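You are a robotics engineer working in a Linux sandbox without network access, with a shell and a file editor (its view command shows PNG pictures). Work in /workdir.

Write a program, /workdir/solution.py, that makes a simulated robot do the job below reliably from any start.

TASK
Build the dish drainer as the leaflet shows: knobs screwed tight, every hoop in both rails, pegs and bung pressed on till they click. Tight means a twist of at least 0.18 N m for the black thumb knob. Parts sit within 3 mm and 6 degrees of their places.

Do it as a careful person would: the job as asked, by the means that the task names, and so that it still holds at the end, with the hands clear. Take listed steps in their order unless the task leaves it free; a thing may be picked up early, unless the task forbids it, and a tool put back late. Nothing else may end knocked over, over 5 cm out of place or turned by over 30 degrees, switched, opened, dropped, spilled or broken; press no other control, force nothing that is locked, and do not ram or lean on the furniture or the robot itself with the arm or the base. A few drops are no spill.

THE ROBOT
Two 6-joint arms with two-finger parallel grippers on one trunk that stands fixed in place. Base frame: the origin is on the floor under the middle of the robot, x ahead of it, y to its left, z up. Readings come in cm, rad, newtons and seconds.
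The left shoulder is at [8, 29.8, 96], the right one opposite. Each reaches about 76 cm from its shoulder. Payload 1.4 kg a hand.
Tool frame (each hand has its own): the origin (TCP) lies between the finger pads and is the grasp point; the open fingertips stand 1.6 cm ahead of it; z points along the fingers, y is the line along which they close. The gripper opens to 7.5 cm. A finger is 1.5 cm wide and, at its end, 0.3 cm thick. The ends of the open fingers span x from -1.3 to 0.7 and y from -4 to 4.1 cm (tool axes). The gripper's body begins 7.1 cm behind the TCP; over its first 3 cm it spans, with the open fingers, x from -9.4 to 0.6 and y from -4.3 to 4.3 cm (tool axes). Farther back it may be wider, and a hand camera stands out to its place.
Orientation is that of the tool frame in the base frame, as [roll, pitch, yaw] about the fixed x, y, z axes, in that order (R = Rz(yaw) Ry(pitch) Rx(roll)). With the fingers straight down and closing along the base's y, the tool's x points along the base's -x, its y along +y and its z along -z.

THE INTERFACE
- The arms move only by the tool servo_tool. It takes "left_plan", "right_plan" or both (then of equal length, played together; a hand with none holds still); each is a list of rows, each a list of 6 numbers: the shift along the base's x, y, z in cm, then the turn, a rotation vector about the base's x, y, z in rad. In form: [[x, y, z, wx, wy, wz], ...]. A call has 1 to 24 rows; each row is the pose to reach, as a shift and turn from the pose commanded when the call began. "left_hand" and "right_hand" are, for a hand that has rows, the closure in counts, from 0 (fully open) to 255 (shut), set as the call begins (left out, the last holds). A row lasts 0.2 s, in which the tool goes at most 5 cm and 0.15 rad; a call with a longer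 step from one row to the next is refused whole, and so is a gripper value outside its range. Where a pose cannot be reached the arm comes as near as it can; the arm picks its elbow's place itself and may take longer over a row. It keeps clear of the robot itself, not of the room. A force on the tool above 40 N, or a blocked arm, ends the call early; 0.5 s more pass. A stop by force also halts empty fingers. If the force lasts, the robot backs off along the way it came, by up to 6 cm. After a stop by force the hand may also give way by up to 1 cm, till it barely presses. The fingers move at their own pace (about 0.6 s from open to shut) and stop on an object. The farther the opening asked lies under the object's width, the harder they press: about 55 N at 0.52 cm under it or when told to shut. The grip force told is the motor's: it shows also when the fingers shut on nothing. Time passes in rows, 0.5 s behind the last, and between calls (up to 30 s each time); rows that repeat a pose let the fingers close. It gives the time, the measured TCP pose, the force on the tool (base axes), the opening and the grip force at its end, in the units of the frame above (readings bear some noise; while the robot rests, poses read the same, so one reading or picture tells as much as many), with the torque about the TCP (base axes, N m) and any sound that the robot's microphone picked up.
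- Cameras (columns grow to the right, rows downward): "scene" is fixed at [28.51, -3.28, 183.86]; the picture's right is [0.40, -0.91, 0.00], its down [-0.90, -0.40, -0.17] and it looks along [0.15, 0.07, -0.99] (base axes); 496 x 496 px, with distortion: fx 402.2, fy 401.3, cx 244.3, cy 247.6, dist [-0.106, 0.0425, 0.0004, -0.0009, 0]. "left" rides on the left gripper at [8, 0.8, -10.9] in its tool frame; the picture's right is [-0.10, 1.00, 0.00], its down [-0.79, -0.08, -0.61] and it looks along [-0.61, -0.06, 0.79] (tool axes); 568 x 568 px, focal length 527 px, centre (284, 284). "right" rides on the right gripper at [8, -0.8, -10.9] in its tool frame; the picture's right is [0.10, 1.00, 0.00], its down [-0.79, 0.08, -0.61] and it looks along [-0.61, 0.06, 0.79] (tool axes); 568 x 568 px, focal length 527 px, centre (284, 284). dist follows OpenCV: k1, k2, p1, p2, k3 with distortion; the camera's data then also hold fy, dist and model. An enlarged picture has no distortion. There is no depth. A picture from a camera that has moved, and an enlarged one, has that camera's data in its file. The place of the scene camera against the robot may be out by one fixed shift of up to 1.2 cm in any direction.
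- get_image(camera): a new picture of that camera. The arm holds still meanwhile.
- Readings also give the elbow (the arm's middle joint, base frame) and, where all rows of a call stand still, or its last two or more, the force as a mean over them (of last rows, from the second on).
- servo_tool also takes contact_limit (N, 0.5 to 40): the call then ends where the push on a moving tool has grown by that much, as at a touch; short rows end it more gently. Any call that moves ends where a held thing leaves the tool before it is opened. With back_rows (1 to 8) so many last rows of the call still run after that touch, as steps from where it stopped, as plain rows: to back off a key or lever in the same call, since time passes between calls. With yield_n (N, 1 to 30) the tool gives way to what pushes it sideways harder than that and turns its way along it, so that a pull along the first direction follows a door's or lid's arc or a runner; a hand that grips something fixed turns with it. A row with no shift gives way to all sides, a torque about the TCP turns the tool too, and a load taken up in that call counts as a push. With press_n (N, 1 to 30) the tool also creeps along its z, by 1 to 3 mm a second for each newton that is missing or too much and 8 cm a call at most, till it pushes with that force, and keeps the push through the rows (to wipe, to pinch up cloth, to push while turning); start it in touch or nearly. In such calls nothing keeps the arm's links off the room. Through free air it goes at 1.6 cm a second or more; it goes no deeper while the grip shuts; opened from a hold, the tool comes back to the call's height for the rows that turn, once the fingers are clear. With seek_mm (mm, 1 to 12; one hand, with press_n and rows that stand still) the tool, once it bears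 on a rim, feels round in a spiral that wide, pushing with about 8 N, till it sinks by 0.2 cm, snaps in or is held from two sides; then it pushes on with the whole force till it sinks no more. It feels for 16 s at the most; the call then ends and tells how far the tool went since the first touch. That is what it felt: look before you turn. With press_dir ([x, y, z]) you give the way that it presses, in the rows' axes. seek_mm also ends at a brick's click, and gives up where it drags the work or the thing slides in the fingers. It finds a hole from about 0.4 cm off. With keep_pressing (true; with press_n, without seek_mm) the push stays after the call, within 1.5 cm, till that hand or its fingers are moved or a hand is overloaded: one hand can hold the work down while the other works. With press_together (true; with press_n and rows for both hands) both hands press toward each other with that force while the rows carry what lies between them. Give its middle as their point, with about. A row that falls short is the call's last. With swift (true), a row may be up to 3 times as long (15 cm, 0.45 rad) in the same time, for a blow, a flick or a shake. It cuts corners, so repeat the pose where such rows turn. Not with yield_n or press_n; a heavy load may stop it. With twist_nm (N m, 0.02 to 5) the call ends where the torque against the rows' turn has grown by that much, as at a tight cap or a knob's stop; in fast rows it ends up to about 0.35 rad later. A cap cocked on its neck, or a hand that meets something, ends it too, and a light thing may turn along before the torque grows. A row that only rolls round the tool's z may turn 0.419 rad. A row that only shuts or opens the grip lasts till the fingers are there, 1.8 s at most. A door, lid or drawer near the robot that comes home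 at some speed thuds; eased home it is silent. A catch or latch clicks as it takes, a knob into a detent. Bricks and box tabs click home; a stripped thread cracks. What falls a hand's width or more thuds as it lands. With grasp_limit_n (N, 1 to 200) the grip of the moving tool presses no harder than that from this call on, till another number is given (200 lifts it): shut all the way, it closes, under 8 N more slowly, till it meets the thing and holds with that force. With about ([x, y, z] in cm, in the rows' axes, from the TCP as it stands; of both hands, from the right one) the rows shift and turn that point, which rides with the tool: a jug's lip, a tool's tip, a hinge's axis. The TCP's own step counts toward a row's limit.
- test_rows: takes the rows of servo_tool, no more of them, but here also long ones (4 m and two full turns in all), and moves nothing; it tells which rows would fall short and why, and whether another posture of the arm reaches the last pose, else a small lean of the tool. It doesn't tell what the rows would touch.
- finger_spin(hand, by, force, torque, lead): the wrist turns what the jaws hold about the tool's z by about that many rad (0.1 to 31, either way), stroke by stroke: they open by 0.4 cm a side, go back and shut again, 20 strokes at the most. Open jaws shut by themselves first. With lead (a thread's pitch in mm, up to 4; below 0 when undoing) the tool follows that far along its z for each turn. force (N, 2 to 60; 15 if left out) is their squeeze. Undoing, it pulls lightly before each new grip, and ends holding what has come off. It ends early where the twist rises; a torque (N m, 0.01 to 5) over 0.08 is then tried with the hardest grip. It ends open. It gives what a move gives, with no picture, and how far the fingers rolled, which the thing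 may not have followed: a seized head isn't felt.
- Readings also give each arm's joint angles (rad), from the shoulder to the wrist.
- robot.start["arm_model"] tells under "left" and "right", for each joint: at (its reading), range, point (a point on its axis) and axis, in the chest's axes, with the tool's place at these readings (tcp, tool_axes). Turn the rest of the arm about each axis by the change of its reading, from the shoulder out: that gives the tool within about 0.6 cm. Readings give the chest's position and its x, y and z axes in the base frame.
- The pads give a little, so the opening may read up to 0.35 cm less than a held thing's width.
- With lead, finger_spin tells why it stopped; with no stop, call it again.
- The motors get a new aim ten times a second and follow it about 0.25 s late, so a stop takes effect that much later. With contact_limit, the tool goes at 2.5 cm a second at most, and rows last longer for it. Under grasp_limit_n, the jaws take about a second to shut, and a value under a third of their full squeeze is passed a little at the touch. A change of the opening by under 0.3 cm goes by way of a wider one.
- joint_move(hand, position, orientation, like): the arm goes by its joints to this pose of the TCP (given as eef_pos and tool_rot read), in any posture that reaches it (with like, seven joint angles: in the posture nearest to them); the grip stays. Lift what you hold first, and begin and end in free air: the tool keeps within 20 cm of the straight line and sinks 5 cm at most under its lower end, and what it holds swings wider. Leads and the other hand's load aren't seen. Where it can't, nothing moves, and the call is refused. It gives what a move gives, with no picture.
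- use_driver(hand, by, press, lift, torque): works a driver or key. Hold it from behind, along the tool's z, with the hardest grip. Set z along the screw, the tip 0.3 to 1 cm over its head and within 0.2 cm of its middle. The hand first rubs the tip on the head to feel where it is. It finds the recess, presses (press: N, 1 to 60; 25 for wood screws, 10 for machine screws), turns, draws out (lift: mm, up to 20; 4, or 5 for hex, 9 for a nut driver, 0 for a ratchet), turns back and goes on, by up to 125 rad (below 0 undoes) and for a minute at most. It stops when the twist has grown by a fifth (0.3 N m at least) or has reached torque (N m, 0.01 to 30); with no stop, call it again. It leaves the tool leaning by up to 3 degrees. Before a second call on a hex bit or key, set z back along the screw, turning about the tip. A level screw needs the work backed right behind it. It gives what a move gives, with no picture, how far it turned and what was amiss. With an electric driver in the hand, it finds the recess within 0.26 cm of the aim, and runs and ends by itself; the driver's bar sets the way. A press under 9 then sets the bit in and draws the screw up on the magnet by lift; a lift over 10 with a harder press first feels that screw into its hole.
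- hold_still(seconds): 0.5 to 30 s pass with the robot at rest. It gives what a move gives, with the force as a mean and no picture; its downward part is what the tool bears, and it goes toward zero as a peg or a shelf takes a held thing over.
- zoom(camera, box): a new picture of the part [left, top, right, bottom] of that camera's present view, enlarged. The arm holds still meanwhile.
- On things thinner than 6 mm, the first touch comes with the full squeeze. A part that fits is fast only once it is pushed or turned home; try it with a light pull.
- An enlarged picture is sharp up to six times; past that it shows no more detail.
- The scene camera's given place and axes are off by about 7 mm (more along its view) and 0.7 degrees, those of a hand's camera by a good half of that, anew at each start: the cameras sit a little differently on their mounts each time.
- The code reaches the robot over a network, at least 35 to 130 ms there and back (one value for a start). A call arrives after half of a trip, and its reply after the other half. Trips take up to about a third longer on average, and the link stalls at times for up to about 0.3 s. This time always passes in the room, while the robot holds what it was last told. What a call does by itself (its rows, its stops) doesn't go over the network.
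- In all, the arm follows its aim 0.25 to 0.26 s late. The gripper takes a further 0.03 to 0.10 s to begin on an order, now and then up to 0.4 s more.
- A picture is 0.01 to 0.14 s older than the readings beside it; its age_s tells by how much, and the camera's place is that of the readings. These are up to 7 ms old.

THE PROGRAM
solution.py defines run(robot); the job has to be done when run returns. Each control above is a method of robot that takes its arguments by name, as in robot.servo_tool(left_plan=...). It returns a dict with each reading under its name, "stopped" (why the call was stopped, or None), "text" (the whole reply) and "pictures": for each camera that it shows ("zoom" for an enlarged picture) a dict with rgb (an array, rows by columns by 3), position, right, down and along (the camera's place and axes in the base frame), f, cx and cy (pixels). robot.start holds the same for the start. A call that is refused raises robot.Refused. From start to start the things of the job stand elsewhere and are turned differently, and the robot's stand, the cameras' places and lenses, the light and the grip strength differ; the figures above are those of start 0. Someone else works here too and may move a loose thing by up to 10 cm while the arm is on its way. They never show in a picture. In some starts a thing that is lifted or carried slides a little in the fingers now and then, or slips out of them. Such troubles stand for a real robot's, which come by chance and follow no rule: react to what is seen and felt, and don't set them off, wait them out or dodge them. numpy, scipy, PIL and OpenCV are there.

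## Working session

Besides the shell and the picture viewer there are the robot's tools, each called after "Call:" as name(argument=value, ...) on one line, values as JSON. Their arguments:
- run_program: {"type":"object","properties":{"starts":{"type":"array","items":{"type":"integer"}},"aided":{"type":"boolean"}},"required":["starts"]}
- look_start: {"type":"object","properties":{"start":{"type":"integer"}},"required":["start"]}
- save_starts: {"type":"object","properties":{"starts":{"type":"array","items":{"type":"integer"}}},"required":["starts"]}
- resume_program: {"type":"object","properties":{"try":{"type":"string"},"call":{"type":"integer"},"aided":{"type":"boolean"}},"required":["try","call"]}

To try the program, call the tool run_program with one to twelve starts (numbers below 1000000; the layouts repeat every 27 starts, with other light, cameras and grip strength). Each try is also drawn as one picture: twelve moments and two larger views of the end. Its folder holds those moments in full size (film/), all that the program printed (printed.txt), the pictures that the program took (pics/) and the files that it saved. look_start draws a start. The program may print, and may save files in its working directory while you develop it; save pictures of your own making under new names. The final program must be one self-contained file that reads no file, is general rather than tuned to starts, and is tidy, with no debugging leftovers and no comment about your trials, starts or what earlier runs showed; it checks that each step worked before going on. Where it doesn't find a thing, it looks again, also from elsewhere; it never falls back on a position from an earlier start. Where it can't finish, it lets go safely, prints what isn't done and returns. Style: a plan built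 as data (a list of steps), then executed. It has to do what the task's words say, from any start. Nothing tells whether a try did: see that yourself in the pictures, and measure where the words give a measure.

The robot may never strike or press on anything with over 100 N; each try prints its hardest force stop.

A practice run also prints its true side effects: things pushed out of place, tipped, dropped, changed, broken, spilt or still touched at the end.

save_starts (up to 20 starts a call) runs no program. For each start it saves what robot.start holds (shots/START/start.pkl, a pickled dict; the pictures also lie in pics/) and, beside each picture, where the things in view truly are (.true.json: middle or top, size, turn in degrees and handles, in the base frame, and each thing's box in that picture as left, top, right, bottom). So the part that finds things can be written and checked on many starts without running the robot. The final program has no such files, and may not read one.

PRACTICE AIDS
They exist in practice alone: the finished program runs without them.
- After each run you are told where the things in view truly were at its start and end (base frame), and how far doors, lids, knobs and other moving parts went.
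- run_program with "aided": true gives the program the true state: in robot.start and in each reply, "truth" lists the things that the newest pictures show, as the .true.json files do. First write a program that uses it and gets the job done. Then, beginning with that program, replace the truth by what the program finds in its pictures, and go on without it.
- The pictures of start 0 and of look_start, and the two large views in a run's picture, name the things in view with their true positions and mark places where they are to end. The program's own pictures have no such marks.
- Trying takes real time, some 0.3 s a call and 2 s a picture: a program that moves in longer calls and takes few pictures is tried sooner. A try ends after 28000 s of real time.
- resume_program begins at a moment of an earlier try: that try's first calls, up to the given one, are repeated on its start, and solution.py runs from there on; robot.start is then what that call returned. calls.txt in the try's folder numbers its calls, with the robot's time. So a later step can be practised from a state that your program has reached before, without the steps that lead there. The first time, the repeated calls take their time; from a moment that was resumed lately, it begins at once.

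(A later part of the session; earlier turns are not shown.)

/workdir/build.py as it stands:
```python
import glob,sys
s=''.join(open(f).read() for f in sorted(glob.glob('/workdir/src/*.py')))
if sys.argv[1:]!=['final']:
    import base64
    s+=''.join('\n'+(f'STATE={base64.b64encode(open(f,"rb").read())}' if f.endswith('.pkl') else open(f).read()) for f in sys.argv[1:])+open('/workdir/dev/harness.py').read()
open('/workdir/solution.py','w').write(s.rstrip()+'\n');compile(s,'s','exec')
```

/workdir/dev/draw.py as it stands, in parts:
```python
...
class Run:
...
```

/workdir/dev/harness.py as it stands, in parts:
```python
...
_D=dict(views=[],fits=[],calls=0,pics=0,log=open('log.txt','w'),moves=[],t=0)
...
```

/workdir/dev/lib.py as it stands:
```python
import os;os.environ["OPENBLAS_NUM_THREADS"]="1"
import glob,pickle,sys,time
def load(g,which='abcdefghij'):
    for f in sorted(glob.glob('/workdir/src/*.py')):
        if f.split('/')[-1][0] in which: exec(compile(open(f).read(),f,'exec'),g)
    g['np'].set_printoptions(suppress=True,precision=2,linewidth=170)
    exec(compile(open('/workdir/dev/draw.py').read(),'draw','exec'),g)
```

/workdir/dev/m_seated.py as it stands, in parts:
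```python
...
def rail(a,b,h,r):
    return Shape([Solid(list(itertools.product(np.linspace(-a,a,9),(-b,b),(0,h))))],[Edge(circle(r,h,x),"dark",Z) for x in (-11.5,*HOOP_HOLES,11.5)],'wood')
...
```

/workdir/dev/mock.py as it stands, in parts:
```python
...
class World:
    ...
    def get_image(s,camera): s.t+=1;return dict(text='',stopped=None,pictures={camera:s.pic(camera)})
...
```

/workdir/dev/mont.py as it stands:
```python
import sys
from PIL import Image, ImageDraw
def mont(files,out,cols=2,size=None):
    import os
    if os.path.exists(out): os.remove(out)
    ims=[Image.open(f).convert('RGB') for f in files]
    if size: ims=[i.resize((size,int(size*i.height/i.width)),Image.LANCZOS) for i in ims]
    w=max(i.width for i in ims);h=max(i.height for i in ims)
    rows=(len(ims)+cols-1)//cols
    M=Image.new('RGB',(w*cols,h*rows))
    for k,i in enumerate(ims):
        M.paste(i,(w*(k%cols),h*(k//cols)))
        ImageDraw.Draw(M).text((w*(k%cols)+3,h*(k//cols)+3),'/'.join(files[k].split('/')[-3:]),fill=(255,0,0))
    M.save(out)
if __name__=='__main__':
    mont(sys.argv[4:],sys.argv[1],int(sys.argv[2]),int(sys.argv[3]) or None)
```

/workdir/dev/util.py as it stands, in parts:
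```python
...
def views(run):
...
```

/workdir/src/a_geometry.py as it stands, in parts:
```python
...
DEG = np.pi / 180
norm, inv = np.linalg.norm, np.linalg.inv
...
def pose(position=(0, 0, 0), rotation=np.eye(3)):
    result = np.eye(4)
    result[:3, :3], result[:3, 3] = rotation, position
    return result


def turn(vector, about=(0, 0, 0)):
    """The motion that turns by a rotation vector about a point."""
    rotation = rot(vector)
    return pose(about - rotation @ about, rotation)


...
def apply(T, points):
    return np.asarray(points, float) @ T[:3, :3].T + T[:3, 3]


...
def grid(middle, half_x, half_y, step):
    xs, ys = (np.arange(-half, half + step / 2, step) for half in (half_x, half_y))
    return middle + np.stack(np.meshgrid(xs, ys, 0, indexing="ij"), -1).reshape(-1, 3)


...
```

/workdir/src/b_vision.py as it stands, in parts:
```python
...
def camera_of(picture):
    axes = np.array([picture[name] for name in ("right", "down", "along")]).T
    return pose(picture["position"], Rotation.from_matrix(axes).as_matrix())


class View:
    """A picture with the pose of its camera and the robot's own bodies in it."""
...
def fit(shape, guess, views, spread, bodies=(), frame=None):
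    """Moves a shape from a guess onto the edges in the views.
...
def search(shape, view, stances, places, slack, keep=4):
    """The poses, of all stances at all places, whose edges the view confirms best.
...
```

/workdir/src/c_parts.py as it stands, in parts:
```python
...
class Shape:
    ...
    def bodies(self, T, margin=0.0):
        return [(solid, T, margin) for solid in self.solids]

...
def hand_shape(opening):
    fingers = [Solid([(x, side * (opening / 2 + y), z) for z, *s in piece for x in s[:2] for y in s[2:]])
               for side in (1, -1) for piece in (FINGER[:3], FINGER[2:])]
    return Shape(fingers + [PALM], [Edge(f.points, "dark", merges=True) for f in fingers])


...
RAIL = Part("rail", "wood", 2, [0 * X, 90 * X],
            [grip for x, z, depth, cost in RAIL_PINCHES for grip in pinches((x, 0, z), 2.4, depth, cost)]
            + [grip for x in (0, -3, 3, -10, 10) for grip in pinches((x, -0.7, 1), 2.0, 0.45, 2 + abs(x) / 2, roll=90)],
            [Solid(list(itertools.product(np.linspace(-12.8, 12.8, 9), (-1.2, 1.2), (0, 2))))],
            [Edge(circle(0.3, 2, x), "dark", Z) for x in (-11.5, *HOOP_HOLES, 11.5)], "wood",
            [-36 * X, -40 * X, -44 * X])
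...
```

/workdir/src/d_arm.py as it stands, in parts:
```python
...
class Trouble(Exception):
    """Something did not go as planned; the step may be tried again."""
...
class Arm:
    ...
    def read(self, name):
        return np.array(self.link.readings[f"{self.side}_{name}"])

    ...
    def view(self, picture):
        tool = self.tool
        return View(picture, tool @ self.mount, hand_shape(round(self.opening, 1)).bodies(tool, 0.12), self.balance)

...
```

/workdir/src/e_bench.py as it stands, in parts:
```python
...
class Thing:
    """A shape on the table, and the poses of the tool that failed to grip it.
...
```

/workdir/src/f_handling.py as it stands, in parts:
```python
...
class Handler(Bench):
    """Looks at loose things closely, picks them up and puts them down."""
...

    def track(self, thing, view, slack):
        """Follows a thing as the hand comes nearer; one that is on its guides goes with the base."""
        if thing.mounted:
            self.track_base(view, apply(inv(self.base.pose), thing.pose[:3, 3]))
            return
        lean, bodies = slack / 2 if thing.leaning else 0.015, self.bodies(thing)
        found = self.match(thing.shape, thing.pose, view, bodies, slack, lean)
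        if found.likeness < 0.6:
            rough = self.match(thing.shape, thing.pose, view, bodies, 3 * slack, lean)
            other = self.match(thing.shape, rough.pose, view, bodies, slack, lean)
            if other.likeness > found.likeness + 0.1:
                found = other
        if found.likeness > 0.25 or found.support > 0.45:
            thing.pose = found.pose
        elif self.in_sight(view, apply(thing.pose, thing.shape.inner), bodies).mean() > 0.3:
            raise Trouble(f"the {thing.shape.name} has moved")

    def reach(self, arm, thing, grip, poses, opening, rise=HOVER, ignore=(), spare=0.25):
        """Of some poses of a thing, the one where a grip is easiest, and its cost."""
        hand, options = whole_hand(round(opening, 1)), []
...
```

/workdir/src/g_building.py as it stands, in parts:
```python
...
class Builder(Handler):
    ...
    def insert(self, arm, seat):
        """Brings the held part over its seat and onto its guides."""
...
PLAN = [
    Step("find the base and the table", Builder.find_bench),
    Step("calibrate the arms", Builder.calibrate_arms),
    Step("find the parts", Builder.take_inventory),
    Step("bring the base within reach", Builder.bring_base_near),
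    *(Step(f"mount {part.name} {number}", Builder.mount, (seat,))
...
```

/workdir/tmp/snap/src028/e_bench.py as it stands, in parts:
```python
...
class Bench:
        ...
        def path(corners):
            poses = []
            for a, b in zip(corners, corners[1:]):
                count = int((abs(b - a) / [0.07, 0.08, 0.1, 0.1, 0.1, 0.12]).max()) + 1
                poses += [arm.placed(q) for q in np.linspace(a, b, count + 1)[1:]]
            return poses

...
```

View /workdir/tmp/a.png

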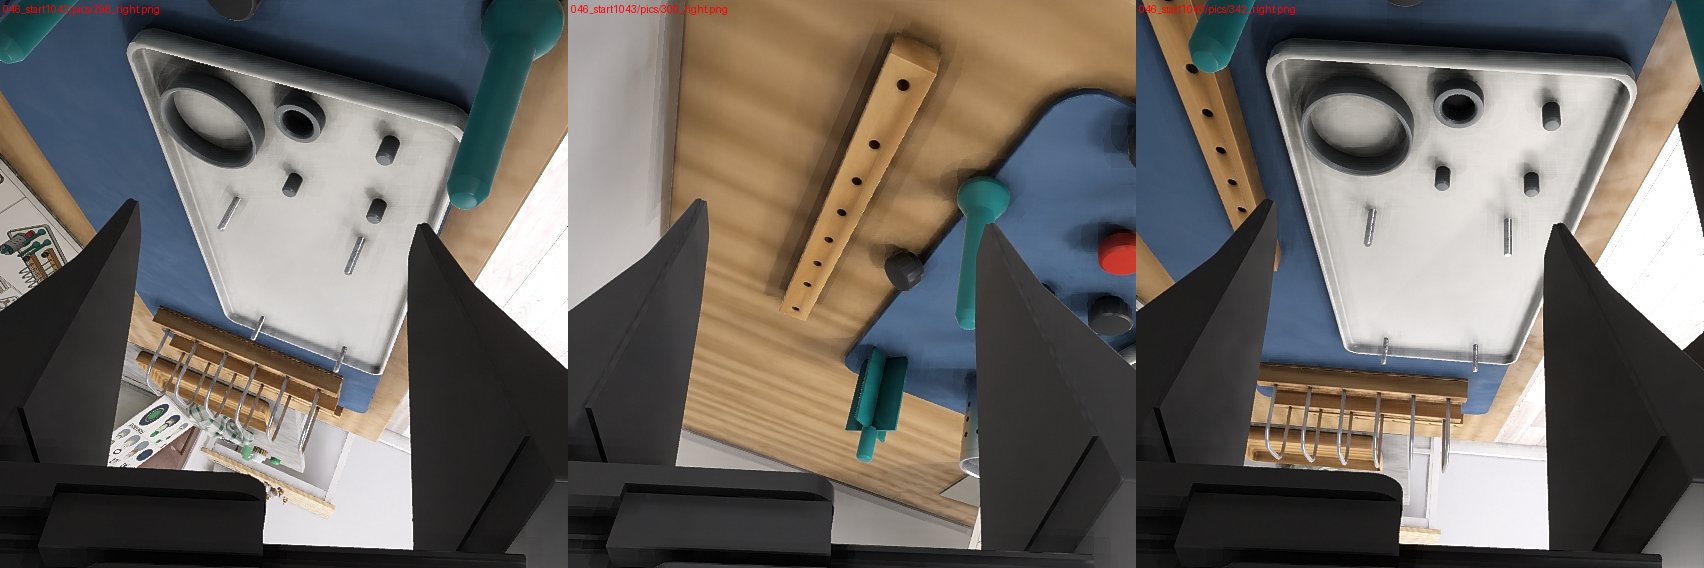

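```bash
cd /workdir && cat > solution.py <<'E'
def run(robot):
    print({k: v for k, v in robot.start.items() if k.startswith("right")})
    robot.get_image(camera="scene")
E
cat src/d_arm.py | sed -n 95,249p
```

```text
    def room(self, q):
        """How far the nearest joint is from its limit."""
        return min((q - self.limits[:, 0]).min(), (self.limits[:, 1] - q).min())


class Arm:
    """One arm, driven in true poses: its calibration stands between them and the readings."""

    def __init__(self, link, side):
        start = link.robot.start
        self.link, self.side = link, side
        self.chain = Chain(start["arm_model"][side], start["chest position"])
        self.order = self.reading
        self.given_mount = inv(self.reading) @ camera_of(start["pictures"][side])
        self.errors = np.zeros(len(ERROR_SIZES))
        self.sightings = []
        self.balance = np.ones(3)
        self.held = self.grip = None
        self.waiting_yaw = 0.0
        self.hold = np.eye(4)

    def read(self, name):
        return np.array(self.link.readings[f"{self.side}_{name}"])

    @property
    def reading(self):
        return pose(self.read("eef_pos"), Rotation.from_euler("xyz", self.read("tool_rot")).as_matrix())

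    @property
    def opening(self):
        return max(float(self.read("gripper_width")), 0.0)

    @property
    def gripping(self):
        return self.held is not None and abs(self.opening - self.grip.width + 0.1) < 0.3

    @property
    def tool(self):
        return self.corrected(self.reading, self.errors)

    @property
    def aim(self):
        return self.corrected(self.order, self.errors)

    def joint_errors(self, q, errors):
        return errors[OFFSETS] + errors[SAG] * self.chain.torques(q, (-4, 0, -12), -Z / 30)

    def corrected(self, reading, errors):
        q = self.chain.angles(reading)
        return pose(errors[FOOT]) @ self.chain.tool(q + self.joint_errors(q, errors)) @ pose(errors[TIP])

    def uncorrected(self, tool):
        true = q = self.angles(tool)
        for _ in range(2):
            q = true - self.joint_errors(q, self.errors)
        return self.chain.tool(q)

    def angles(self, tool):
        return self.chain.angles(pose(-self.errors[FOOT]) @ tool @ pose(-self.errors[TIP]))

    def placed(self, q):
        return pose(self.errors[FOOT]) @ self.chain.tool(q) @ pose(self.errors[TIP])

    def frames(self, tool):
        return pose(self.errors[FOOT]) @ self.chain.frames(self.angles(tool))

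    def room(self, tool):
        q = self.angles(tool)
        return min(self.chain.room(q), self.chain.room(q - self.errors[OFFSETS]))

    @property
    def mount(self):
        return changed(self.given_mount, self.errors[MOUNT])

    def view(self, picture):
        tool = self.tool
        return View(picture, tool @ self.mount, hand_shape(round(self.opening, 1)).bodies(tool, 0.12), self.balance)

    def foresight(self, tool):
        """What the camera would take in from a pose, with the hand open."""
        blank = self.link.robot.start["pictures"][self.side]
        return View(blank, tool @ self.mount, hand_shape(OPEN).bodies(tool, 0.6))

    def look(self):
        return self.view(self.link.picture(self.side))

    def note(self, reading, camera, information, slack):
        """Keeps where the camera was found: in the room or, with no reading, on the hand."""
        doubt = inv(information + 1e-2 * np.eye(6))
        doubt += np.diag(np.repeat([slack, 2 * slack * DEG], 3) ** 2)
        self.sightings.append((reading, camera, inv(np.linalg.cholesky(doubt))))

    def calibrate(self):
        """Fits the errors to all sightings; returns how far off each of them is left."""
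        def misses(scaled):
            errors = scaled * ERROR_SIZES
            mount = changed(self.given_mount, errors[MOUNT])
            return np.concatenate([scaled] + [
                weight @ change(camera, mount if reading is None else self.corrected(reading, errors) @ mount)
                for reading, camera, weight in self.sightings])

        result = least_squares(misses, self.errors / ERROR_SIZES + 1e-2, loss="soft_l1", f_scale=2,
                               max_nfev=25, ftol=1e-4)
        self.errors = result.x * ERROR_SIZES
        return norm(result.fun[len(ERROR_SIZES):].reshape(-1, 6), axis=1)

    def renew_order(self):
        """A stop or a move by joints leaves the robot with orders of its own; this sets a known one."""
        reading = self.reading
        with contextlib.suppress(Trouble):
            self.link.call("joint_move", hand=self.side, position=self.read("eef_pos").tolist(),
                           orientation=self.read("tool_rot").tolist(), like=self.read("joint angles").tolist())
            self.order, self.link.in_step = reading, self

    def play(self, poses, rest=0, **options):
        """Moves through true poses, a row each if the speed limits allow; tells of a wanted stop."""
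        if poses and self.link.in_step is not self:
            self.renew_order()
        orders, haste = [self.order], 3 if options.get("swift") else 1
        for tool in poses:
            orders += between(orders[-1], self.uncorrected(tool), 4.8 * haste, 0.145 * haste)
        orders = orders[1:] + orders[-1:] * rest
        for first in range(0, len(orders), 24):
            batch = orders[first:first + 24]
            options[f"{self.side}_plan"] = [change(self.order, T).tolist() for T in batch]
            reply = self.link.call("servo_tool", **options)
            self.order = batch[-1]
            if reply["stopped"] or "short" in reply["text"]:
                self.order, self.link.in_step = self.reading, None
                if reply["stopped"] and options.keys() & {"twist_nm", "press_n", "contact_limit"}:
                    return True
                if poses or reply["stopped"]:
                    raise Trouble(f"the {self.side} arm was stopped: {reply['stopped'] or 'out of reach'}")
        return False

    def line(self, tool, pace=1.5, rest=0):
        self.play(between(self.aim, tool, pace, 0.1), rest)

    def pushing(self, tool, force):
        """The order under which the soft arm, held at a pose, pushes with a force."""
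        q = self.angles(tool)
        return self.placed(q + self.chain.torques(q, (0, 0, 0), force) / STIFFNESS)

    def press(self, force, rest=5, **options):
        """Bears straight down with a force."""
        down = unit(change(self.order, self.uncorrected(raised(self.aim, -1)))[:3])
        self.play([], rest, press_n=force, press_dir=down.tolist(), **options)
        self.order, self.link.in_step = self.reading, None

    def set_opening(self, opening):
        counts = int(np.clip(round(255 * (1 - opening / OPEN)), 0, 255))
        self.play([], rest=2, **{f"{self.side}_hand": counts})
```

Call:
resume_program(try="046_start1043", call=286, aided=true)

```text
start 1043: the program ran to its end; ended at 691 s after 1 calls; force stops 0; side effects: drainer rail1 is still touched; picture: runs/048_start1043/film.png
truly, at the start (base frame, cm): drainer base middle [52.3, -4.2, 76.5], turned -90.0 degrees; beech rail middle [31.8, 0.8, 75.7], turned -90.0 degrees; beech rail middle [37.8, 0.8, 75.7], turned -90.0 degrees; wire hoop middle [35.2, 26.8, 80.2], turned -90.0 degrees; wire hoop middle [39.8, 26.8, 80.2], turned -90.0 degrees; wire hoop middle [44.4, 26.8, 80.2], turned -90.0 degrees; wire hoop middle [49.0, 26.8, 80.2], turned -90.0 degrees; wire hoop middle [53.6, 26.8, 80.2], turned -90.0 degrees; wire hoop middle [58.2, 26.7, 80.2], turned -90.0 degrees; cutlery cup middle [56.0, -31.8, 78.7], turned -120.0 degrees; cutlery divider middle [59.0, -42.2, 79.6], turned 50.0 degrees; black thumb knob middle [41.9, -27.1, 75.6], turned 25.0 degrees; black thumb knob middle [28.6, -40.2, 75.6], turned -24.0 degrees; black thumb knob middle [30.1, -27.2, 75.6], turned -68.0 degrees; black thumb knob middle [45.1, -46.2, 75.3], turned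 173.0 degrees; glass peg middle [36.6, -45.0, 79.4], turned 38.0 degrees
truly, at the end (base frame, cm): drainer base middle [38.3, -8.7, 76.5], turned -90.0 degrees; beech rail middle [44.8, 39.4, 75.0], turned 0.0 degrees; beech rail middle [43.4, 3.1, 86.5], turned -89.0 degrees; wire hoop middle [35.2, 26.8, 80.2], turned -90.0 degrees; wire hoop middle [39.8, 26.8, 80.2], turned -90.0 degrees; wire hoop middle [44.4, 26.8, 80.2], turned -90.0 degrees; wire hoop middle [49.0, 26.8, 80.2], turned -90.0 degrees; wire hoop middle [53.6, 26.8, 80.2], turned -90.0 degrees; wire hoop middle [58.2, 26.7, 80.2], turned -90.0 degrees; cutlery cup middle [56.0, -31.8, 78.7], turned -120.0 degrees; cutlery divider middle [59.0, -42.2, 79.6], turned 50.0 degrees; black thumb knob middle [40.8, -32.8, 75.6], turned 128.0 degrees; black thumb knob middle [28.6, -40.2, 75.6], turned -24.0 degrees; black thumb knob middle [42.4, -37.3, 75.6], turned 142.0 degrees; black thumb knob middle [45.1, -46.3, 75.3], turned 173.0 degrees; glass peg middle [36.6, -45.0, 79.4], turned 38.0 degrees
{'right_eef_pos': [43.66, -3.88, 86.34], 'right_tool_rot': [3.088, 0.211, -1.587], 'right_contact_force': [-0.4, -0.3, -4.1], 'right_torque': [0.02, -0.03, -0.02], 'right_gripper_width': 2.32, 'right_grasp_force': 59.0, 'right_joint angles': [0.609, 0.824, 0.0, 1.108, 1.127, 1.368, -0.942], 'right_elbow': [23.65, -17.58, 114.07], "right joints allow a turn about the tool's z of": [3.142, -1.047]}
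```

Call:
resume_program(try="046_start1043", call=287, aided=true)

```text
start 1043: the program ran to its end; ended at 696 s after 1 calls; force stops 0; side effects: drainer rail1 is still touched; picture: runs/049_start1043/film.png
truly, at the start (base frame, cm): drainer base middle [52.3, -4.2, 76.5], turned -90.0 degrees; beech rail middle [31.8, 0.8, 75.7], turned -90.0 degrees; beech rail middle [37.8, 0.8, 75.7], turned -90.0 degrees; wire hoop middle [35.2, 26.8, 80.2], turned -90.0 degrees; wire hoop middle [39.8, 26.8, 80.2], turned -90.0 degrees; wire hoop middle [44.4, 26.8, 80.2], turned -90.0 degrees; wire hoop middle [49.0, 26.8, 80.2], turned -90.0 degrees; wire hoop middle [53.6, 26.8, 80.2], turned -90.0 degrees; wire hoop middle [58.2, 26.7, 80.2], turned -90.0 degrees; cutlery cup middle [56.0, -31.8, 78.7], turned -120.0 degrees; cutlery divider middle [59.0, -42.2, 79.6], turned 50.0 degrees; black thumb knob middle [41.9, -27.1, 75.6], turned 25.0 degrees; black thumb knob middle [28.6, -40.2, 75.6], turned -24.0 degrees; black thumb knob middle [30.1, -27.2, 75.6], turned -68.0 degrees; black thumb knob middle [45.1, -46.2, 75.3], turned 173.0 degrees; glass peg middle [36.6, -45.0, 79.4], turned 38.0 degrees
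truly, at the end (base frame, cm): drainer base middle [38.3, -8.7, 76.5], turned -90.0 degrees; beech rail middle [44.8, 39.4, 75.0], turned 0.0 degrees; beech rail middle [53.5, -17.7, 82.0], turned 100.0 degrees; wire hoop middle [35.2, 26.8, 80.2], turned -90.0 degrees; wire hoop middle [39.8, 26.8, 80.2], turned -90.0 degrees; wire hoop middle [44.4, 26.8, 80.2], turned -90.0 degrees; wire hoop middle [49.0, 26.8, 80.2], turned -90.0 degrees; wire hoop middle [53.6, 26.8, 80.2], turned -90.0 degrees; wire hoop middle [58.2, 26.7, 80.2], turned -90.0 degrees; cutlery cup middle [55.5, -33.0, 79.3], turned -118.0 degrees; cutlery divider middle [59.0, -42.2, 79.6], turned 50.0 degrees; black thumb knob middle [40.8, -32.8, 75.6], turned 128.0 degrees; black thumb knob middle [28.6, -40.2, 75.6], turned -24.0 degrees; black thumb knob middle [42.4, -37.3, 75.6], turned 142.0 degrees; black thumb knob middle [45.1, -46.3, 75.3], turned 173.0 degrees; glass peg middle [36.6, -45.0, 79.4], turned 38.0 degrees
{'right_eef_pos': [52.73, -12.13, 82.97], 'right_tool_rot': [-3.098, 0.084, 1.731], 'right_contact_force': [-1.3, -0.1, 1.6], 'right_torque': [0.09, 0.01, 0.02], 'right_gripper_width': 2.32, 'right_grasp_force': 59.0, 'right_joint angles': [0.304, 1.091, 0.0, 0.756, 1.349, 1.648, 1.717], 'right_elbow': [30.45, -22.18, 108.37], "right joints allow a turn about the tool's z of": [0.175, -0.349]}
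```

```bash
cd /workdir && cp tmp/snap/final044.py solution.py
```

```text
(no output)
```

```bash
cd /workdir && P=runs/046_start1043/pics; python dev/mont.py tmp/a.png 3 568 $P/211_right.png $P/300_right.png $P/303_right.png $P/305_right.png $P/312_right.png $P/359_right.png; sed -n 155,285p src/b_vision.py
```

```text
def outline(view, points):
    """Samples of the outline of a convex set of points: places and outward normals."""
    points = points[view.depth(points) > 1.5]
    nothing = np.zeros((0, 3)), np.zeros((0, 2))
    if len(points) < 3:
        return nothing
    pixels = view.project(points)
    if (pixels.max(0) < 0).any() or (pixels.min(0) > view.size).any():
        return nothing
    first = cv2.convexHull(pixels.astype(np.float32), returnPoints=False).ravel()
    second = np.roll(first, -1)
    sides = pixels[second] - pixels[first]
    ends = np.r_[0, np.cumsum(norm(sides, axis=1))]
    count = int(2.5 * np.sqrt(ends[-1]) + ends[-1] / 30) + 1
    at = (np.arange(count) + 0.5) * ends[-1] / count
    k = np.searchsorted(ends, at) - 1
    share = (at - ends[k]) / (ends[k + 1] - ends[k])
    a, b = points[first[k]], points[second[k]]
    share = share * view.depth(a) / (share * view.depth(a) + (1 - share) * view.depth(b))
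    places = a + (b - a) * share[:, None]
    keep = view.shows(places)
    return places[keep], unit(sides[k][keep, ::-1] * [1, -1])


def edge_evidence(shape, T, frame, spread, views, bodies):
    """For each edge sample: pixels per unit of motion in frame, and the edges near it."""
    gains, offsets, weights = [np.zeros((0, 6))], [np.zeros((0, 4))], [np.zeros((0, 4))]
    for view in views:
        places, normals, cues = shape.visible_edges(T, view, bodies)
        pixels = view.project(places)
        slope = -(normals * (pixels - view.centre)).sum(1)
        push = np.c_[normals * view.f, slope] / view.depth(places)[:, None]
        push = push @ view.camera[:3, :3].T @ frame[:3, :3]
        gain = np.c_[push, np.cross(apply(inv(frame), places), push)]
        for cue in np.unique(cues):
            mine = cues == cue
            span = int(min(6 + 3 * np.median(norm(gain[mine] * spread, axis=1)), 110))
            offset, weight = view.edges_near(cue, pixels[mine], normals[mine], span)
            gains.append(gain[mine])
            offsets.append(offset)
            weights.append(weight)
    return np.vstack(gains), np.vstack(offsets), np.vstack(weights)


def settle_on_edges(gains, offsets, weights, starts, widths, mean):
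    """Pulls each start (in units of the prior) onto the edges; returns the best one."""
    x = starts
    outer = (gains[:, :, None] * gains[:, None]).reshape(-1, 36)
    for width in widths:
        miss = offsets - (x @ gains.T)[..., None]
        match = weights * np.exp(-0.5 * (miss / width) ** 2)
        share = match / (match.sum(2, keepdims=True) + 0.2) / (2.5 * width) ** 2
        information = (share.sum(2) @ outer).reshape(-1, 6, 6)
        pull = (share * offsets).sum(2) @ gains + mean
        x = np.linalg.solve(information + np.eye(6), pull[..., None])[..., 0]
    best = np.argmax(match.max(2).sum(1) - ((x - mean) ** 2).sum(1))
    return x[best], information[best], match[best].max(1)


def fit(shape, guess, views, spread, bodies=(), frame=None):
    """Moves a shape from a guess onto the edges in the views.

    spread says how far the guess may be off, along and about the axes of frame
    (by default the world's axes at the shape's origin). The support of the result
    is the share of the expected edges that the pictures confirm; lengthwise is that
    share of the edges that run across the shape's x axis.
    """
    frame = pose(guess[:3, 3]) if frame is None else frame
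    spread = np.array(spread, float) * [1, 1, 1, DEG, DEG, DEG]
    total, T = np.zeros(6), guess
    for scale in (1.0, 0.15, 0.0, 0.0):
        gains, offsets, weights = edge_evidence(shape, T, frame, spread * scale, views, bodies)
        if len(gains) < 12:
            return Fit(guess, np.zeros((6, 6)), 0.0, len(gains), 0.0)
        across = (unit(gains[:, :3]) @ frame[:3, :3].T @ T[:3, 0]) ** 2
        gains = gains * spread
        starts = np.zeros((1, 6))
        if scale:
            starts = np.r_[starts, np.random.default_rng(0).normal(0, 1.2 * scale, (47, 6))]
        widest = max(2.0, 0.5 * scale * np.median(norm(gains, axis=1)))
        widths = np.r_[np.geomspace(widest, 1.0, 9), 1.0]
        x, information, confirmed = settle_on_edges(gains, offsets, weights, starts, widths, -total)
        total += x
        step = x * spread
        T = frame @ pose(step[:3], rot(step[3:])) @ inv(frame) @ T
        frame = frame @ pose(step[:3])
    lengthwise = (confirmed @ across + 2 * confirmed.mean()) / (across.sum() + 2)
    return Fit(T, information / np.outer(spread, spread), confirmed.mean(), len(gains), lengthwise)


def search(shape, view, stances, places, slack, keep=4):
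    """The poses, of all stances at all places, whose edges the view confirms best.

    A stance is a pose that is shifted by a place; edges may be off by slack.
    """
    middle = places[norm(places - places.mean(0), axis=1).argmin()]
    reach = int(np.clip(round(slack * view.f / view.depth(middle)), 1, 24))
    bare = view.unbounded()
    shifts = ((places - middle) @ view.camera[:3, :3]).astype(np.float32)
    found = []
    for stance in stances:
        points, normals, cues = shape.visible_edges(pose(middle) @ stance, bare, [])
        if len(points) < 12:
            continue
        points = ((points - view.eye) @ view.camera[:3, :3]).astype(np.float32)
        ways = np.round(np.arctan2(normals[:, 1], normals[:, 0]) * 6 / np.pi).astype(int) % 12
        tried = np.arange(len(places))
        for count, survivors in ((24, 80), (200, 12)):
            chosen = np.zeros(len(points), bool)
            chosen[np.linspace(0, len(points) - 1, count).astype(int)] = True
            scores = np.zeros(len(tried))
            for cue in np.unique(cues[chosen]):
                mine = chosen & (cues == cue)
                local = points[mine] + shifts[tried, None]
                pixels = local[..., :2] / np.maximum(local[..., 2:], 1) * view.f + view.centre
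                u, v = np.moveaxis((np.clip(pixels + 1, 0, view.size - 1) / 2).astype(int), -1, 0)
                scores += view.edge_maps(cue, reach)[ways[mine], v, u].sum(1) / (255 * chosen.sum())
            best = np.argsort(-scores)[:survivors]
            tried, scores = tried[best], scores[best]
        found += [(score, k, stance) for score, k in zip(scores, tried)]
    poses = []
    for _, k, stance in sorted(found, key=lambda entry: -entry[0])[:300]:
        T = pose(places[k]) @ stance
        steps = (change(T, other) for other in poses)
        if len(poses) < keep and all(norm(s[:3]) > 4 * slack or norm(s[3:]) > 0.7 for s in steps):
            poses.append(T)
    return poses
```

View /workdir/tmp/a.png

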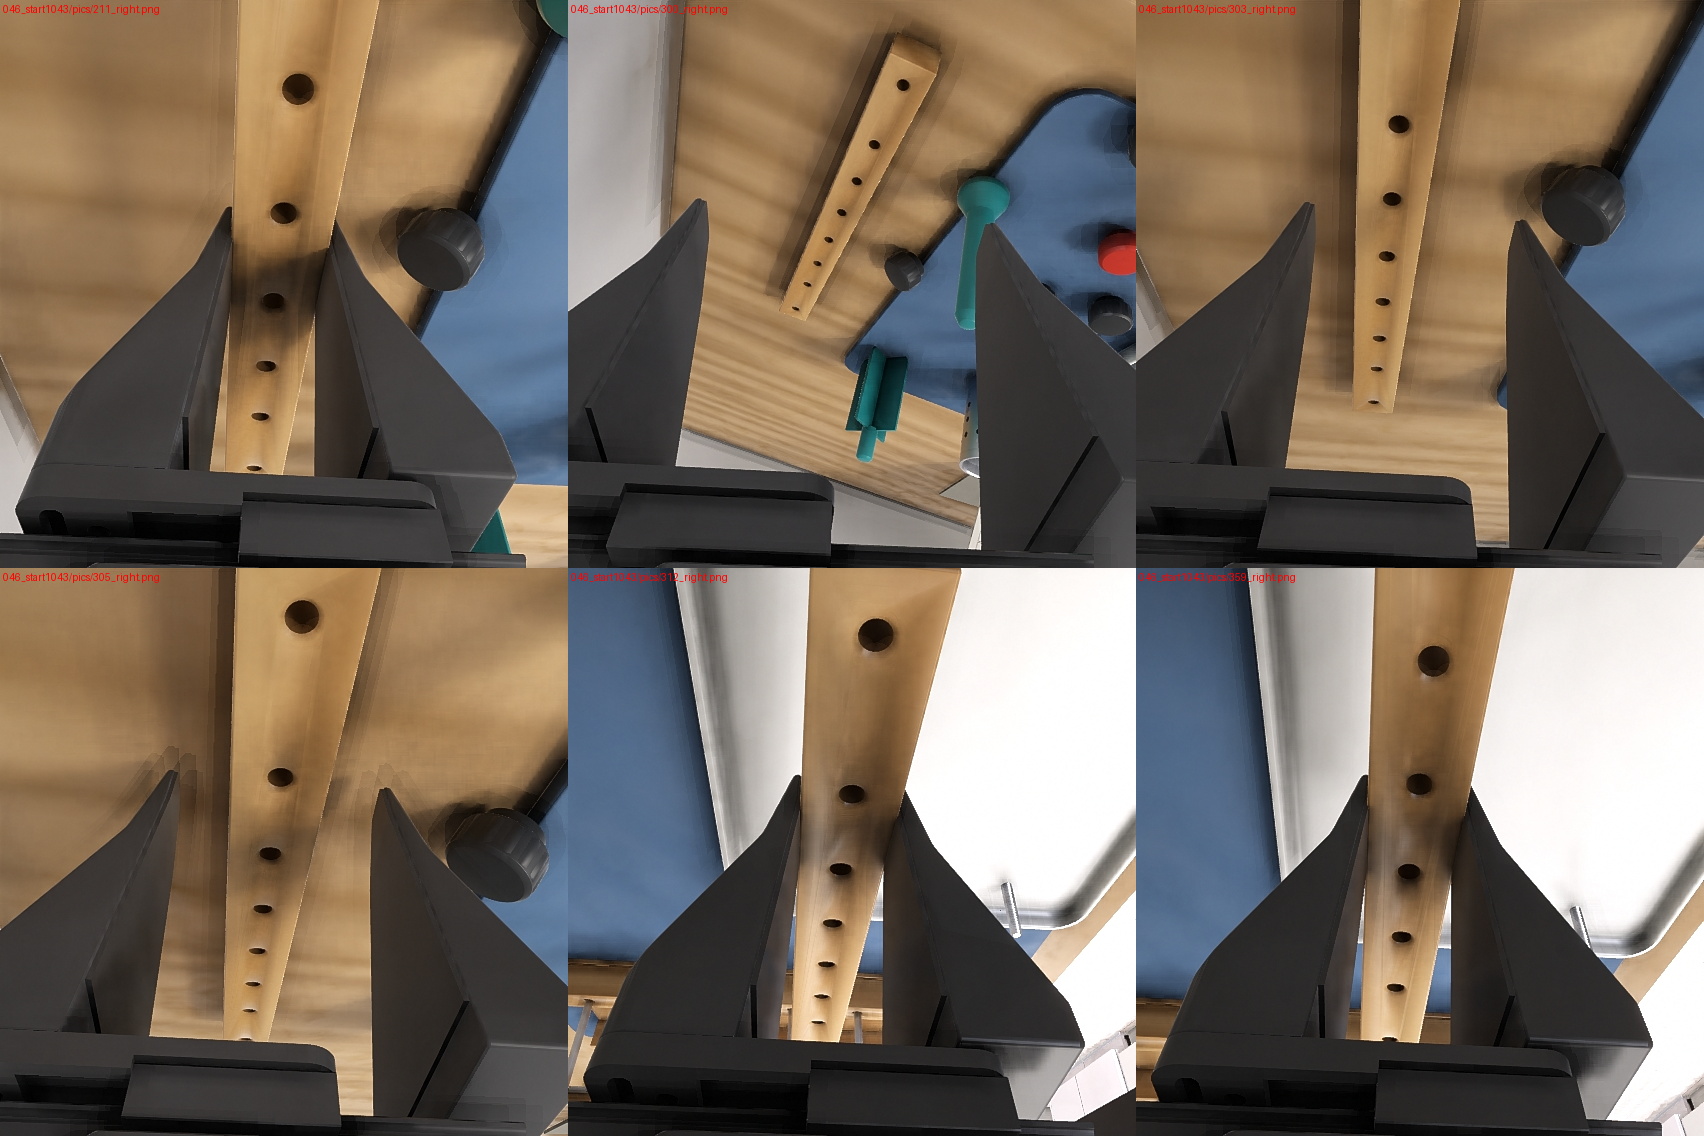

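```bash
cd /workdir && cat > dev/alias.py <<'E'
import sys,json;sys.path.insert(0,'/workdir/dev')
from lib import *
load(globals())
def m(view,guess,slack=.25,lean=.015):
    part=RAIL
    turns = np.array([lean, lean, slack]) / np.sqrt(guess[:3, :3] ** 2 @ part.leverage ** 2) / DEG
    return fit(part, guess, [view], (slack, slack, min(slack, 0.3), *turns), (), pose(apply(guess, part.middle)))
S=(0,-3,3,-6,6,-9,9)
def row(view,T,slack=.1):
    F=[m(view,T@pose(X*s),slack) for s in S]
    return [(f.support,f.lengthwise,f.count) for f in F]
if sys.argv[1]=='fail':
  for n,op in((303,5.4),(305,5.4),(312,2.3),(314,2.3)):
    f=f'runs/046_start1043/pics/{n}_right';p=json.load(open(f+'.json'));p['rgb']=cv2.imread(f+'.png')[...,::-1]
    p0=json.load(open('runs/046_start1043/pics/000_right.json'))
    mount=inv(pose([37.87,-19.64,96.27],Rotation.from_euler('xyz',[3.133,.005,-3.133]).as_matrix()))@camera_of(p0)
    tool=camera_of(p)@inv(mount)
    v=View(p,camera_of(p),hand_shape(op).bodies(tool,.25))
    at=apply(tool,Z*1.0)-Z*(1.1+(4.5 if n==303 else .3))
    P=np.vstack([grid(at+Z*z,9,9,.3) for z in(-.6,0,.6)])
    yaw=np.arctan2(tool[1,0],tool[0,0])
    G=search(RAIL,v,[turn(Z*(yaw+a*DEG)) for a in range(-6,7)],P,.25,20)
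    F=[m(v,m(v,g,.4,.3).pose,.2,.15) for g in G];b=max(F,key=lambda f:f.support+f.lengthwise)
    print(n,'grip at',apply(inv(b.pose),tool[:3,3]));print(np.array(row(v,b.pose)).T)
else:
  out=[]
  for d in sorted(glob.glob('runs/04[235]*_start*/log.pkl'))[int(sys.argv[1])::2]:
    R=Run(d.split('/')[1]);last={}
    for f in R.fits:
        if f['shape']=='rail': last.setdefault(f['views'][0],[]).append(f)
    for k,fs in last.items():
        tr=[f for f in fs if f['by']=='match' and f['spread'][0] in(.25,.1)]
        if len(fs)<=4 and tr: kind,f=('hover' if tr[0]['spread'][0]==.25 else 'low'),max(tr,key=lambda f:f['support'])
        elif fs[0]['by']=='check_hold' and k-1 in last and last[k-1][0]['by']!='check_hold': kind,f='hold',max(fs[:3],key=lambda f:f['support'])
        else: continue
        if f['support']>.3: out.append((kind,R.files[R.views[k]['n']],f['pose'][2,2],row(R.view(k),f['pose'])))
  pickle.dump(out,open(f'tmp/alias{sys.argv[1]}.pkl','wb'))
E
python dev/alias.py fail; time (python dev/alias.py 0 & python dev/alias.py 1; wait); python - <<'E'
import pickle,numpy as np
np.set_printoptions(suppress=True,precision=2,linewidth=170)
o=sum((pickle.load(open(f'/workdir/tmp/alias{i}.pkl','rb')) for i in(0,1)),[])
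for kind in('hover','low','hold'):
    s=[x for x in o if x[0]==kind];r=np.array([x[3] for x in s])
    for j,nm in((0,'support'),(1,'lengthwise')):
        d=r[:,1:,j].max(1)-r[:,0,j];print(kind,len(s),nm,np.percentile(d,[0,10,50,90,97,100]),'true',np.percentile(r[:,0,j],[0,3,10,50]))
    for i in np.argsort(-d)[:4]: print('   ',s[i][1][-34:],round(s[i][2],1),r[i,:,1],r[i,:,0])
E
```

```text
303 grip at [ 6.44 -0.81  6.66]
[[  0.66   0.46   0.52   0.43   0.51   0.38   0.47]
 [  0.94   0.5    0.63   0.46   0.6    0.41   0.54]
 [191.   220.   211.   181.   183.   146.   153.  ]]
305 grip at [ 5.85 -0.26  2.55]
[[  0.61   0.37   0.5    0.33   0.52   0.2    0.45]
 [  0.88   0.36   0.58   0.32   0.58   0.19   0.52]
 [191.   168.   182.   124.   170.    86.   162.  ]]
312 grip at [ 5.93 -0.17  2.08]
[[  0.87   0.56   0.72   0.45   0.71   0.39   0.7 ]
 [  0.89   0.35   0.59   0.29   0.59   0.23   0.58]
 [170.   140.   162.    93.   153.    57.   130.  ]]
314 grip at [ 5.93 -0.17  2.08]
[[  0.87   0.56   0.72   0.45   0.71   0.4    0.7 ]
 [  0.89   0.35   0.59   0.29   0.59   0.24   0.57]
 [170.   140.   162.    93.   154.    56.   129.  ]]
hover 149 support [-0.17 -0.11 -0.08 -0.06 -0.03  0.37] true [0.5  0.59 0.6  0.73]
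hover 149 lengthwise [-0.18 -0.13 -0.09 -0.06 -0.02  0.45] true [0.41 0.74 0.86 0.9 ]
    uns/043_start316/pics/204_left.png 1.0 [0.41 0.49 0.37 0.62 0.34 0.86 0.34] [0.5  0.56 0.49 0.69 0.48 0.87 0.58]
    uns/043_start319/pics/199_left.png 1.0 [0.52 0.44 0.58 0.3  0.7  0.05 0.93] [0.68 0.61 0.73 0.49 0.83 0.32 0.94]
    uns/045_start416/pics/217_left.png 1.0 [0.61 0.67 0.63 0.93 0.54 0.66 0.21] [0.62 0.69 0.63 0.95 0.6  0.73 0.43]
    uns/042_start225/pics/261_left.png 1.0 [0.95 0.79 0.95 0.73 0.71 0.63 0.54] [0.96 0.84 0.96 0.8  0.84 0.74 0.78]
low 148 support [-0.16 -0.06  0.    0.02  0.03  0.26] true [0.36 0.52 0.59 0.7 ]
low 148 lengthwise [-0.15 -0.04 -0.    0.01  0.02  0.24] true [0.29 0.52 0.83 0.88]
    uns/043_start319/pics/202_left.png 1.0 [0.44 0.37 0.44 0.26 0.38 0.08 0.68] [0.59 0.5  0.6  0.4  0.58 0.27 0.85]
    uns/043_start316/pics/206_left.png 1.0 [0.29 0.3  0.28 0.34 0.21 0.42 0.04] [0.36 0.37 0.36 0.41 0.33 0.46 0.27]
    uns/045_start416/pics/219_left.png 1.0 [0.81 0.81 0.81 0.92 0.48 0.7  0.24] [0.83 0.82 0.84 0.92 0.7  0.75 0.56]
    uns/042_start175/pics/260_left.png 1.0 [0.87 0.82 0.91 0.77 0.57 0.7  0.38] [0.9  0.82 0.92 0.78 0.78 0.74 0.68]
hold 145 support [-0.18 -0.06  0.    0.03  0.03  0.21] true [0.4  0.57 0.62 0.81]
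hold 145 lengthwise [-0.25 -0.04  0.    0.01  0.02  0.23] true [0.34 0.63 0.79 0.87]
    uns/043_start319/pics/208_left.png 1.0 [0.39 0.34 0.39 0.2  0.36 0.02 0.62] [0.4  0.35 0.39 0.2  0.37 0.06 0.61]
    uns/045_start416/pics/225_left.png 1.0 [0.76 0.76 0.75 0.89 0.44 0.65 0.21] [0.53 0.55 0.51 0.71 0.35 0.48 0.24]
    uns/043_start317/pics/304_left.png 1.0 [0.89 0.82 0.91 0.79 0.57 0.73 0.4 ] [0.89 0.79 0.89 0.76 0.73 0.72 0.61]
    uns/043_start310/pics/268_left.png 1.0 [0.89 0.91 0.89 0.77 0.55 0.74 0.35] [0.84 0.85 0.83 0.71 0.67 0.71 0.52]
real	1m0.908s
user	1m51.611s
sys	0m2.474s
```

```bash
cd /workdir && cat runs/043_start316/printed.txt runs/043_start319/printed.txt runs/045_start416/printed.txt; python - <<'E'
def sub(f,a,b):
    s=open(f).read();assert s.count(a)==1,(f,a);open(f,'w').write(s.replace(a,b))
sub('src/f_handling.py','''    def track(self, thing, view, slack):
''','''    def check_lengthwise(self, rail, view):
        """A rail that was moved along its length keeps its sides, and may keep most holes, where they were."""
        def merit(found):
            return found.support + found.lengthwise

        bodies = self.bodies(rail)
        guesses = [rail.pose @ pose(X * along) for along in sorted(range(-11, 12), key=abs)]
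        fits = [fit(RAIL, T, [view], (0.3, 0.1, 0.1, 0.5, 0.15, 0.8), bodies, T) for T in guesses]
        best = max(fits, key=merit)
        if merit(best) > max(merit(fits[0]) + 0.25, 1.2):
            rail.pose = best.pose
            raise Trouble("the rail has moved along its length")

    def track(self, thing, view, slack):
''')
sub('src/f_handling.py','''            raise Trouble(f"the {thing.shape.name} has moved")
''','''            raise Trouble(f"the {thing.shape.name} has moved")
        if thing.shape is RAIL and found.upright:
            self.check_lengthwise(thing, view)
''')
E
cat > dev/alias2.py <<'E'
import sys,json;sys.path.insert(0,'/workdir/dev')
from lib import *
load(globals())
class B:
    def bodies(s,*a): return []
_f=fit;L=[]
def fit(*a): r=_f(*a);L.append(r.support+r.lengthwise);return r
out=[]
for d in sorted(glob.glob('runs/04[235]*_start*/log.pkl'))[int(sys.argv[1])::2]:
    R=Run(d.split('/')[1]);last={}
    for f in R.fits:
        if f['shape']=='rail': last.setdefault(f['views'][0],[]).append(f)
    for k,fs in last.items():
        tr=[f for f in fs if f['by']=='match' and f['spread'][0] in(.25,.1)]
        if len(fs)<=4 and tr:
            f=max(tr,key=lambda f:f['support'])
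            if f['support']>.3 and f['pose'][2,2]>.99:
                t=Thing(RAIL,f['pose']);L.clear();t0=time.time()
                try: Handler.check_lengthwise(B(),t,R.view(k));out.append(max(L)-L[0])
                except Trouble: print('ALARM',R.files[R.views[k]['n']][-34:],(inv(f['pose'])@t.pose)[:3,3],round(L[0],2),round(max(L),2))
print(len(out),np.sort(out)[-6:],time.time()-t0)
E
time (python dev/alias2.py 0 & python dev/alias2.py 1; wait); cat dev/t_track.py | head -30
```

```text
mount rail 2: the left arm was stopped: stopped in row 1 (left hand): the held thing left the tool; the commanded pose is now the measured one
mount rail 2: the left arm was stopped: stopped in row 3 (left hand): the held thing left the tool; the commanded pose is now the measured one
The dish drainer is built.
calls 1159 pics 285 sim 2292.3 real 2238 cpu 273
The dish drainer is built.
calls 1047 pics 257 sim 2123.7 real 2087 cpu 219
The dish drainer is built.
calls 1050 pics 264 sim 2181.3 real 3252 cpu 246
ALARM uns/043_start319/pics/199_left.png [9.   0.   0.03] 1.2 1.87
ALARM uns/043_start319/pics/202_left.png [ 9.07 -0.01 -0.04] 1.03 1.53
138 [0.03 0.03 0.03 0.04 0.04 0.06] 0.6576089859008789
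ALARM uns/043_start316/pics/204_left.png [-8.98  0.01 -0.03] 0.91 1.73
ALARM uns/043_start316/pics/206_left.png [10.14 -0.01 -0.05] 0.66 1.3
ALARM uns/045_start416/pics/217_left.png [-6.    0.   -0.01] 1.23 1.88
148 [0.03 0.03 0.03 0.04 0.06 0.2 ] 0.7407867908477783
exec(open('/workdir/dev/off.py').read())
import time,re
def cases(name,every=3):
    R=Run(name);cps=sorted(int(re.findall(r'cp_(\d+)',f)[0]) for f in glob.glob(R.dir+'/cp_*'));B={}
    for k,f in [(k,f) for k,f in enumerate(R.fits) if f['by']=='track_base'][::every]:
        n=max([c for c in cps if c<f['call']])
        if n not in B: B[n]=offline(name,n)[0]
        b=B[n];b.things=[t for t in b.things if t is b.base or t.mounted and not hasattr(t,'tmp')];b.shift_base(f['pose'])
        o=[g for g in R.fits[k-4:k+3] if g['call']==f['call'] and g['by'] in('check_hold','height')]
        if o:
            g=max(o,key=lambda g:g['support']);t=Thing(_SH[g['shape']],g['pose']);t.tmp=1;t.mounted=g['by']=='height';b.things.append(t)
        v=R.view(f['views'][0])
        yield k,b,v,apply(inv(f['guess']),f['frame'][:3,3]),f,(o and o[0]['shape']+o[0]['by'][0])
if __name__=='__main__':
    rng=np.random.default_rng(0);out=[]
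    for s in (0,2,5,7,8,13,16):
        for k,b,v,pt,f,what in cases(f'024_start{s}',4):
            b.track_base(v,pt);ref=b.base.pose;e0=norm(apply(ref,pt)-apply(f['pose'],pt));row=[]
            for size in (.4,.8,1.3):
                b.shift_base(pose(size*unit(np.r_[rng.normal(size=2),0])+Z*rng.normal()*.15)@turn(Z*rng.normal()*size*2*DEG,apply(ref,pt))@ref)
                t=time.time()
                try: b.track_base(v,pt);e=norm((apply(b.base.pose,pt)-apply(ref,pt)))
                except Trouble: e=9
                row.append(e)
            out.append([e0]+row+[f['support'],time.time()-t])
            if max(out[-1][:4])>.3 and len(sys.argv)>1: print(s,k,what,np.round(out[-1],2))
    out=np.array(out);print(len(out),(out[:,:4]>.3).mean(0).round(3),np.median(out,0).round(3),np.percentile(out[:,4],[1,10,50]))
real	1m56.744s
user	3m37.100s
sys	0m1.667s
```

```bash
cd /workdir && cat > tmp/cuponly.py <<'E'
PLAN[3:-1]=[s for s in PLAN if 'cup' in s.name or 'divider' in s.name]
LIMIT=840
E
python build.py tmp/cuponly.py
```

```text
(no output)
```

Call:
resume_program(try="046_start1043", call=295)

```text
start 1043: the program ran to its end; ended at 713 s after 0 calls; force stops 0; side effects: none; picture: runs/050_start1043/film.png
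truly, at the start (base frame, cm): drainer base middle [52.3, -4.2, 76.5], turned -90.0 degrees; beech rail middle [31.8, 0.8, 75.7], turned -90.0 degrees; beech rail middle [37.8, 0.8, 75.7], turned -90.0 degrees; wire hoop middle [35.2, 26.8, 80.2], turned -90.0 degrees; wire hoop middle [39.8, 26.8, 80.2], turned -90.0 degrees; wire hoop middle [44.4, 26.8, 80.2], turned -90.0 degrees; wire hoop middle [49.0, 26.8, 80.2], turned -90.0 degrees; wire hoop middle [53.6, 26.8, 80.2], turned -90.0 degrees; wire hoop middle [58.2, 26.7, 80.2], turned -90.0 degrees; cutlery cup middle [56.0, -31.8, 78.7], turned -120.0 degrees; cutlery divider middle [59.0, -42.2, 79.6], turned 50.0 degrees; black thumb knob middle [41.9, -27.1, 75.6], turned 25.0 degrees; black thumb knob middle [28.6, -40.2, 75.6], turned -24.0 degrees; black thumb knob middle [30.1, -27.2, 75.6], turned -68.0 degrees; black thumb knob middle [45.1, -46.2, 75.3], turned 173.0 degrees; glass peg middle [36.6, -45.0, 79.4], turned 38.0 degrees
truly, at the end (base frame, cm): drainer base middle [38.3, -8.7, 76.5], turned -90.0 degrees; beech rail middle [44.8, 39.4, 75.0], turned 0.0 degrees; beech rail middle [52.4, -19.9, 75.7], turned 87.0 degrees; wire hoop middle [35.2, 26.8, 80.2], turned -90.0 degrees; wire hoop middle [39.8, 26.8, 80.2], turned -90.0 degrees; wire hoop middle [44.4, 26.8, 80.2], turned -90.0 degrees; wire hoop middle [49.0, 26.8, 80.2], turned -90.0 degrees; wire hoop middle [53.6, 26.8, 80.2], turned -90.0 degrees; wire hoop middle [58.2, 26.7, 80.2], turned -90.0 degrees; cutlery cup middle [54.1, -38.3, 77.6], turned 162.0 degrees; cutlery divider middle [59.0, -42.2, 79.6], turned 50.0 degrees; black thumb knob middle [40.8, -32.8, 75.6], turned 128.0 degrees; black thumb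 knob middle [28.6, -40.2, 75.6], turned -24.0 degrees; black thumb knob middle [42.4, -37.3, 75.6], turned 142.0 degrees; black thumb knob middle [45.1, -46.3, 75.3], turned 173.0 degrees; glass peg middle [36.6, -45.0, 79.4], turned 38.0 degrees
Traceback (most recent call last):
  File "solution.py", line 2576, in run
    try: _run(robot)
         ~~~~^^^^^^^
  File "solution.py", line 2458, in run
    builder = Builder(robot)
  File "solution.py", line 995, in __init__
    self.arms = [Arm(self.link, side) for side in ("left", "right")]
                 ~~~^^^^^^^^^^^^^^^^^
  File "solution.py", line 795, in __init__
    self.given_mount = inv(self.reading) @ camera_of(start["pictures"][side])
                                                     ~~~~~~~~~~~~~~~~~^^^^^^
KeyError: 'left'
calls 0 pics 0 sim 0 real 0 cpu 1
```

```bash
cd /workdir && python build.py final; grep -v "fit#" runs/050_start1043/log.txt | grep -i -A40 "===== mount cup" | cut -c1-190
```

```text
(no output)
```

```bash
cd /workdir && cat > tmp/cuponly.py <<'E'
PLAN[3:-1]=[s for s in PLAN if 'cup' in s.name or 'divider' in s.name]
LIMIT=780
_run0=run
def run(robot):
    st=dict(robot.start);st['pictures']={}
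    for c in('scene','left','right'): st['pictures'].update(robot.get_image(camera=c)['pictures'])
    st.setdefault('arm_model',ARM_MODEL);st.setdefault('chest position',[0,0,96])
    class R:
        start=st
        def __getattr__(s,n): return getattr(robot,n)
    _D['pics']=3
    _run0(R())
E
ls shots | head -3; python - <<'E'
import pickle,glob,numpy as np
s=pickle.load(open(sorted(glob.glob('/workdir/shots/*/start.pkl'))[0],'rb'))
open('/workdir/tmp/cuponly.py','a').write('array=np.array\nARM_MODEL='+repr(s['arm_model'])+'\n')
E
python build.py tmp/cuponly.py
```

```text
0
1
10
```

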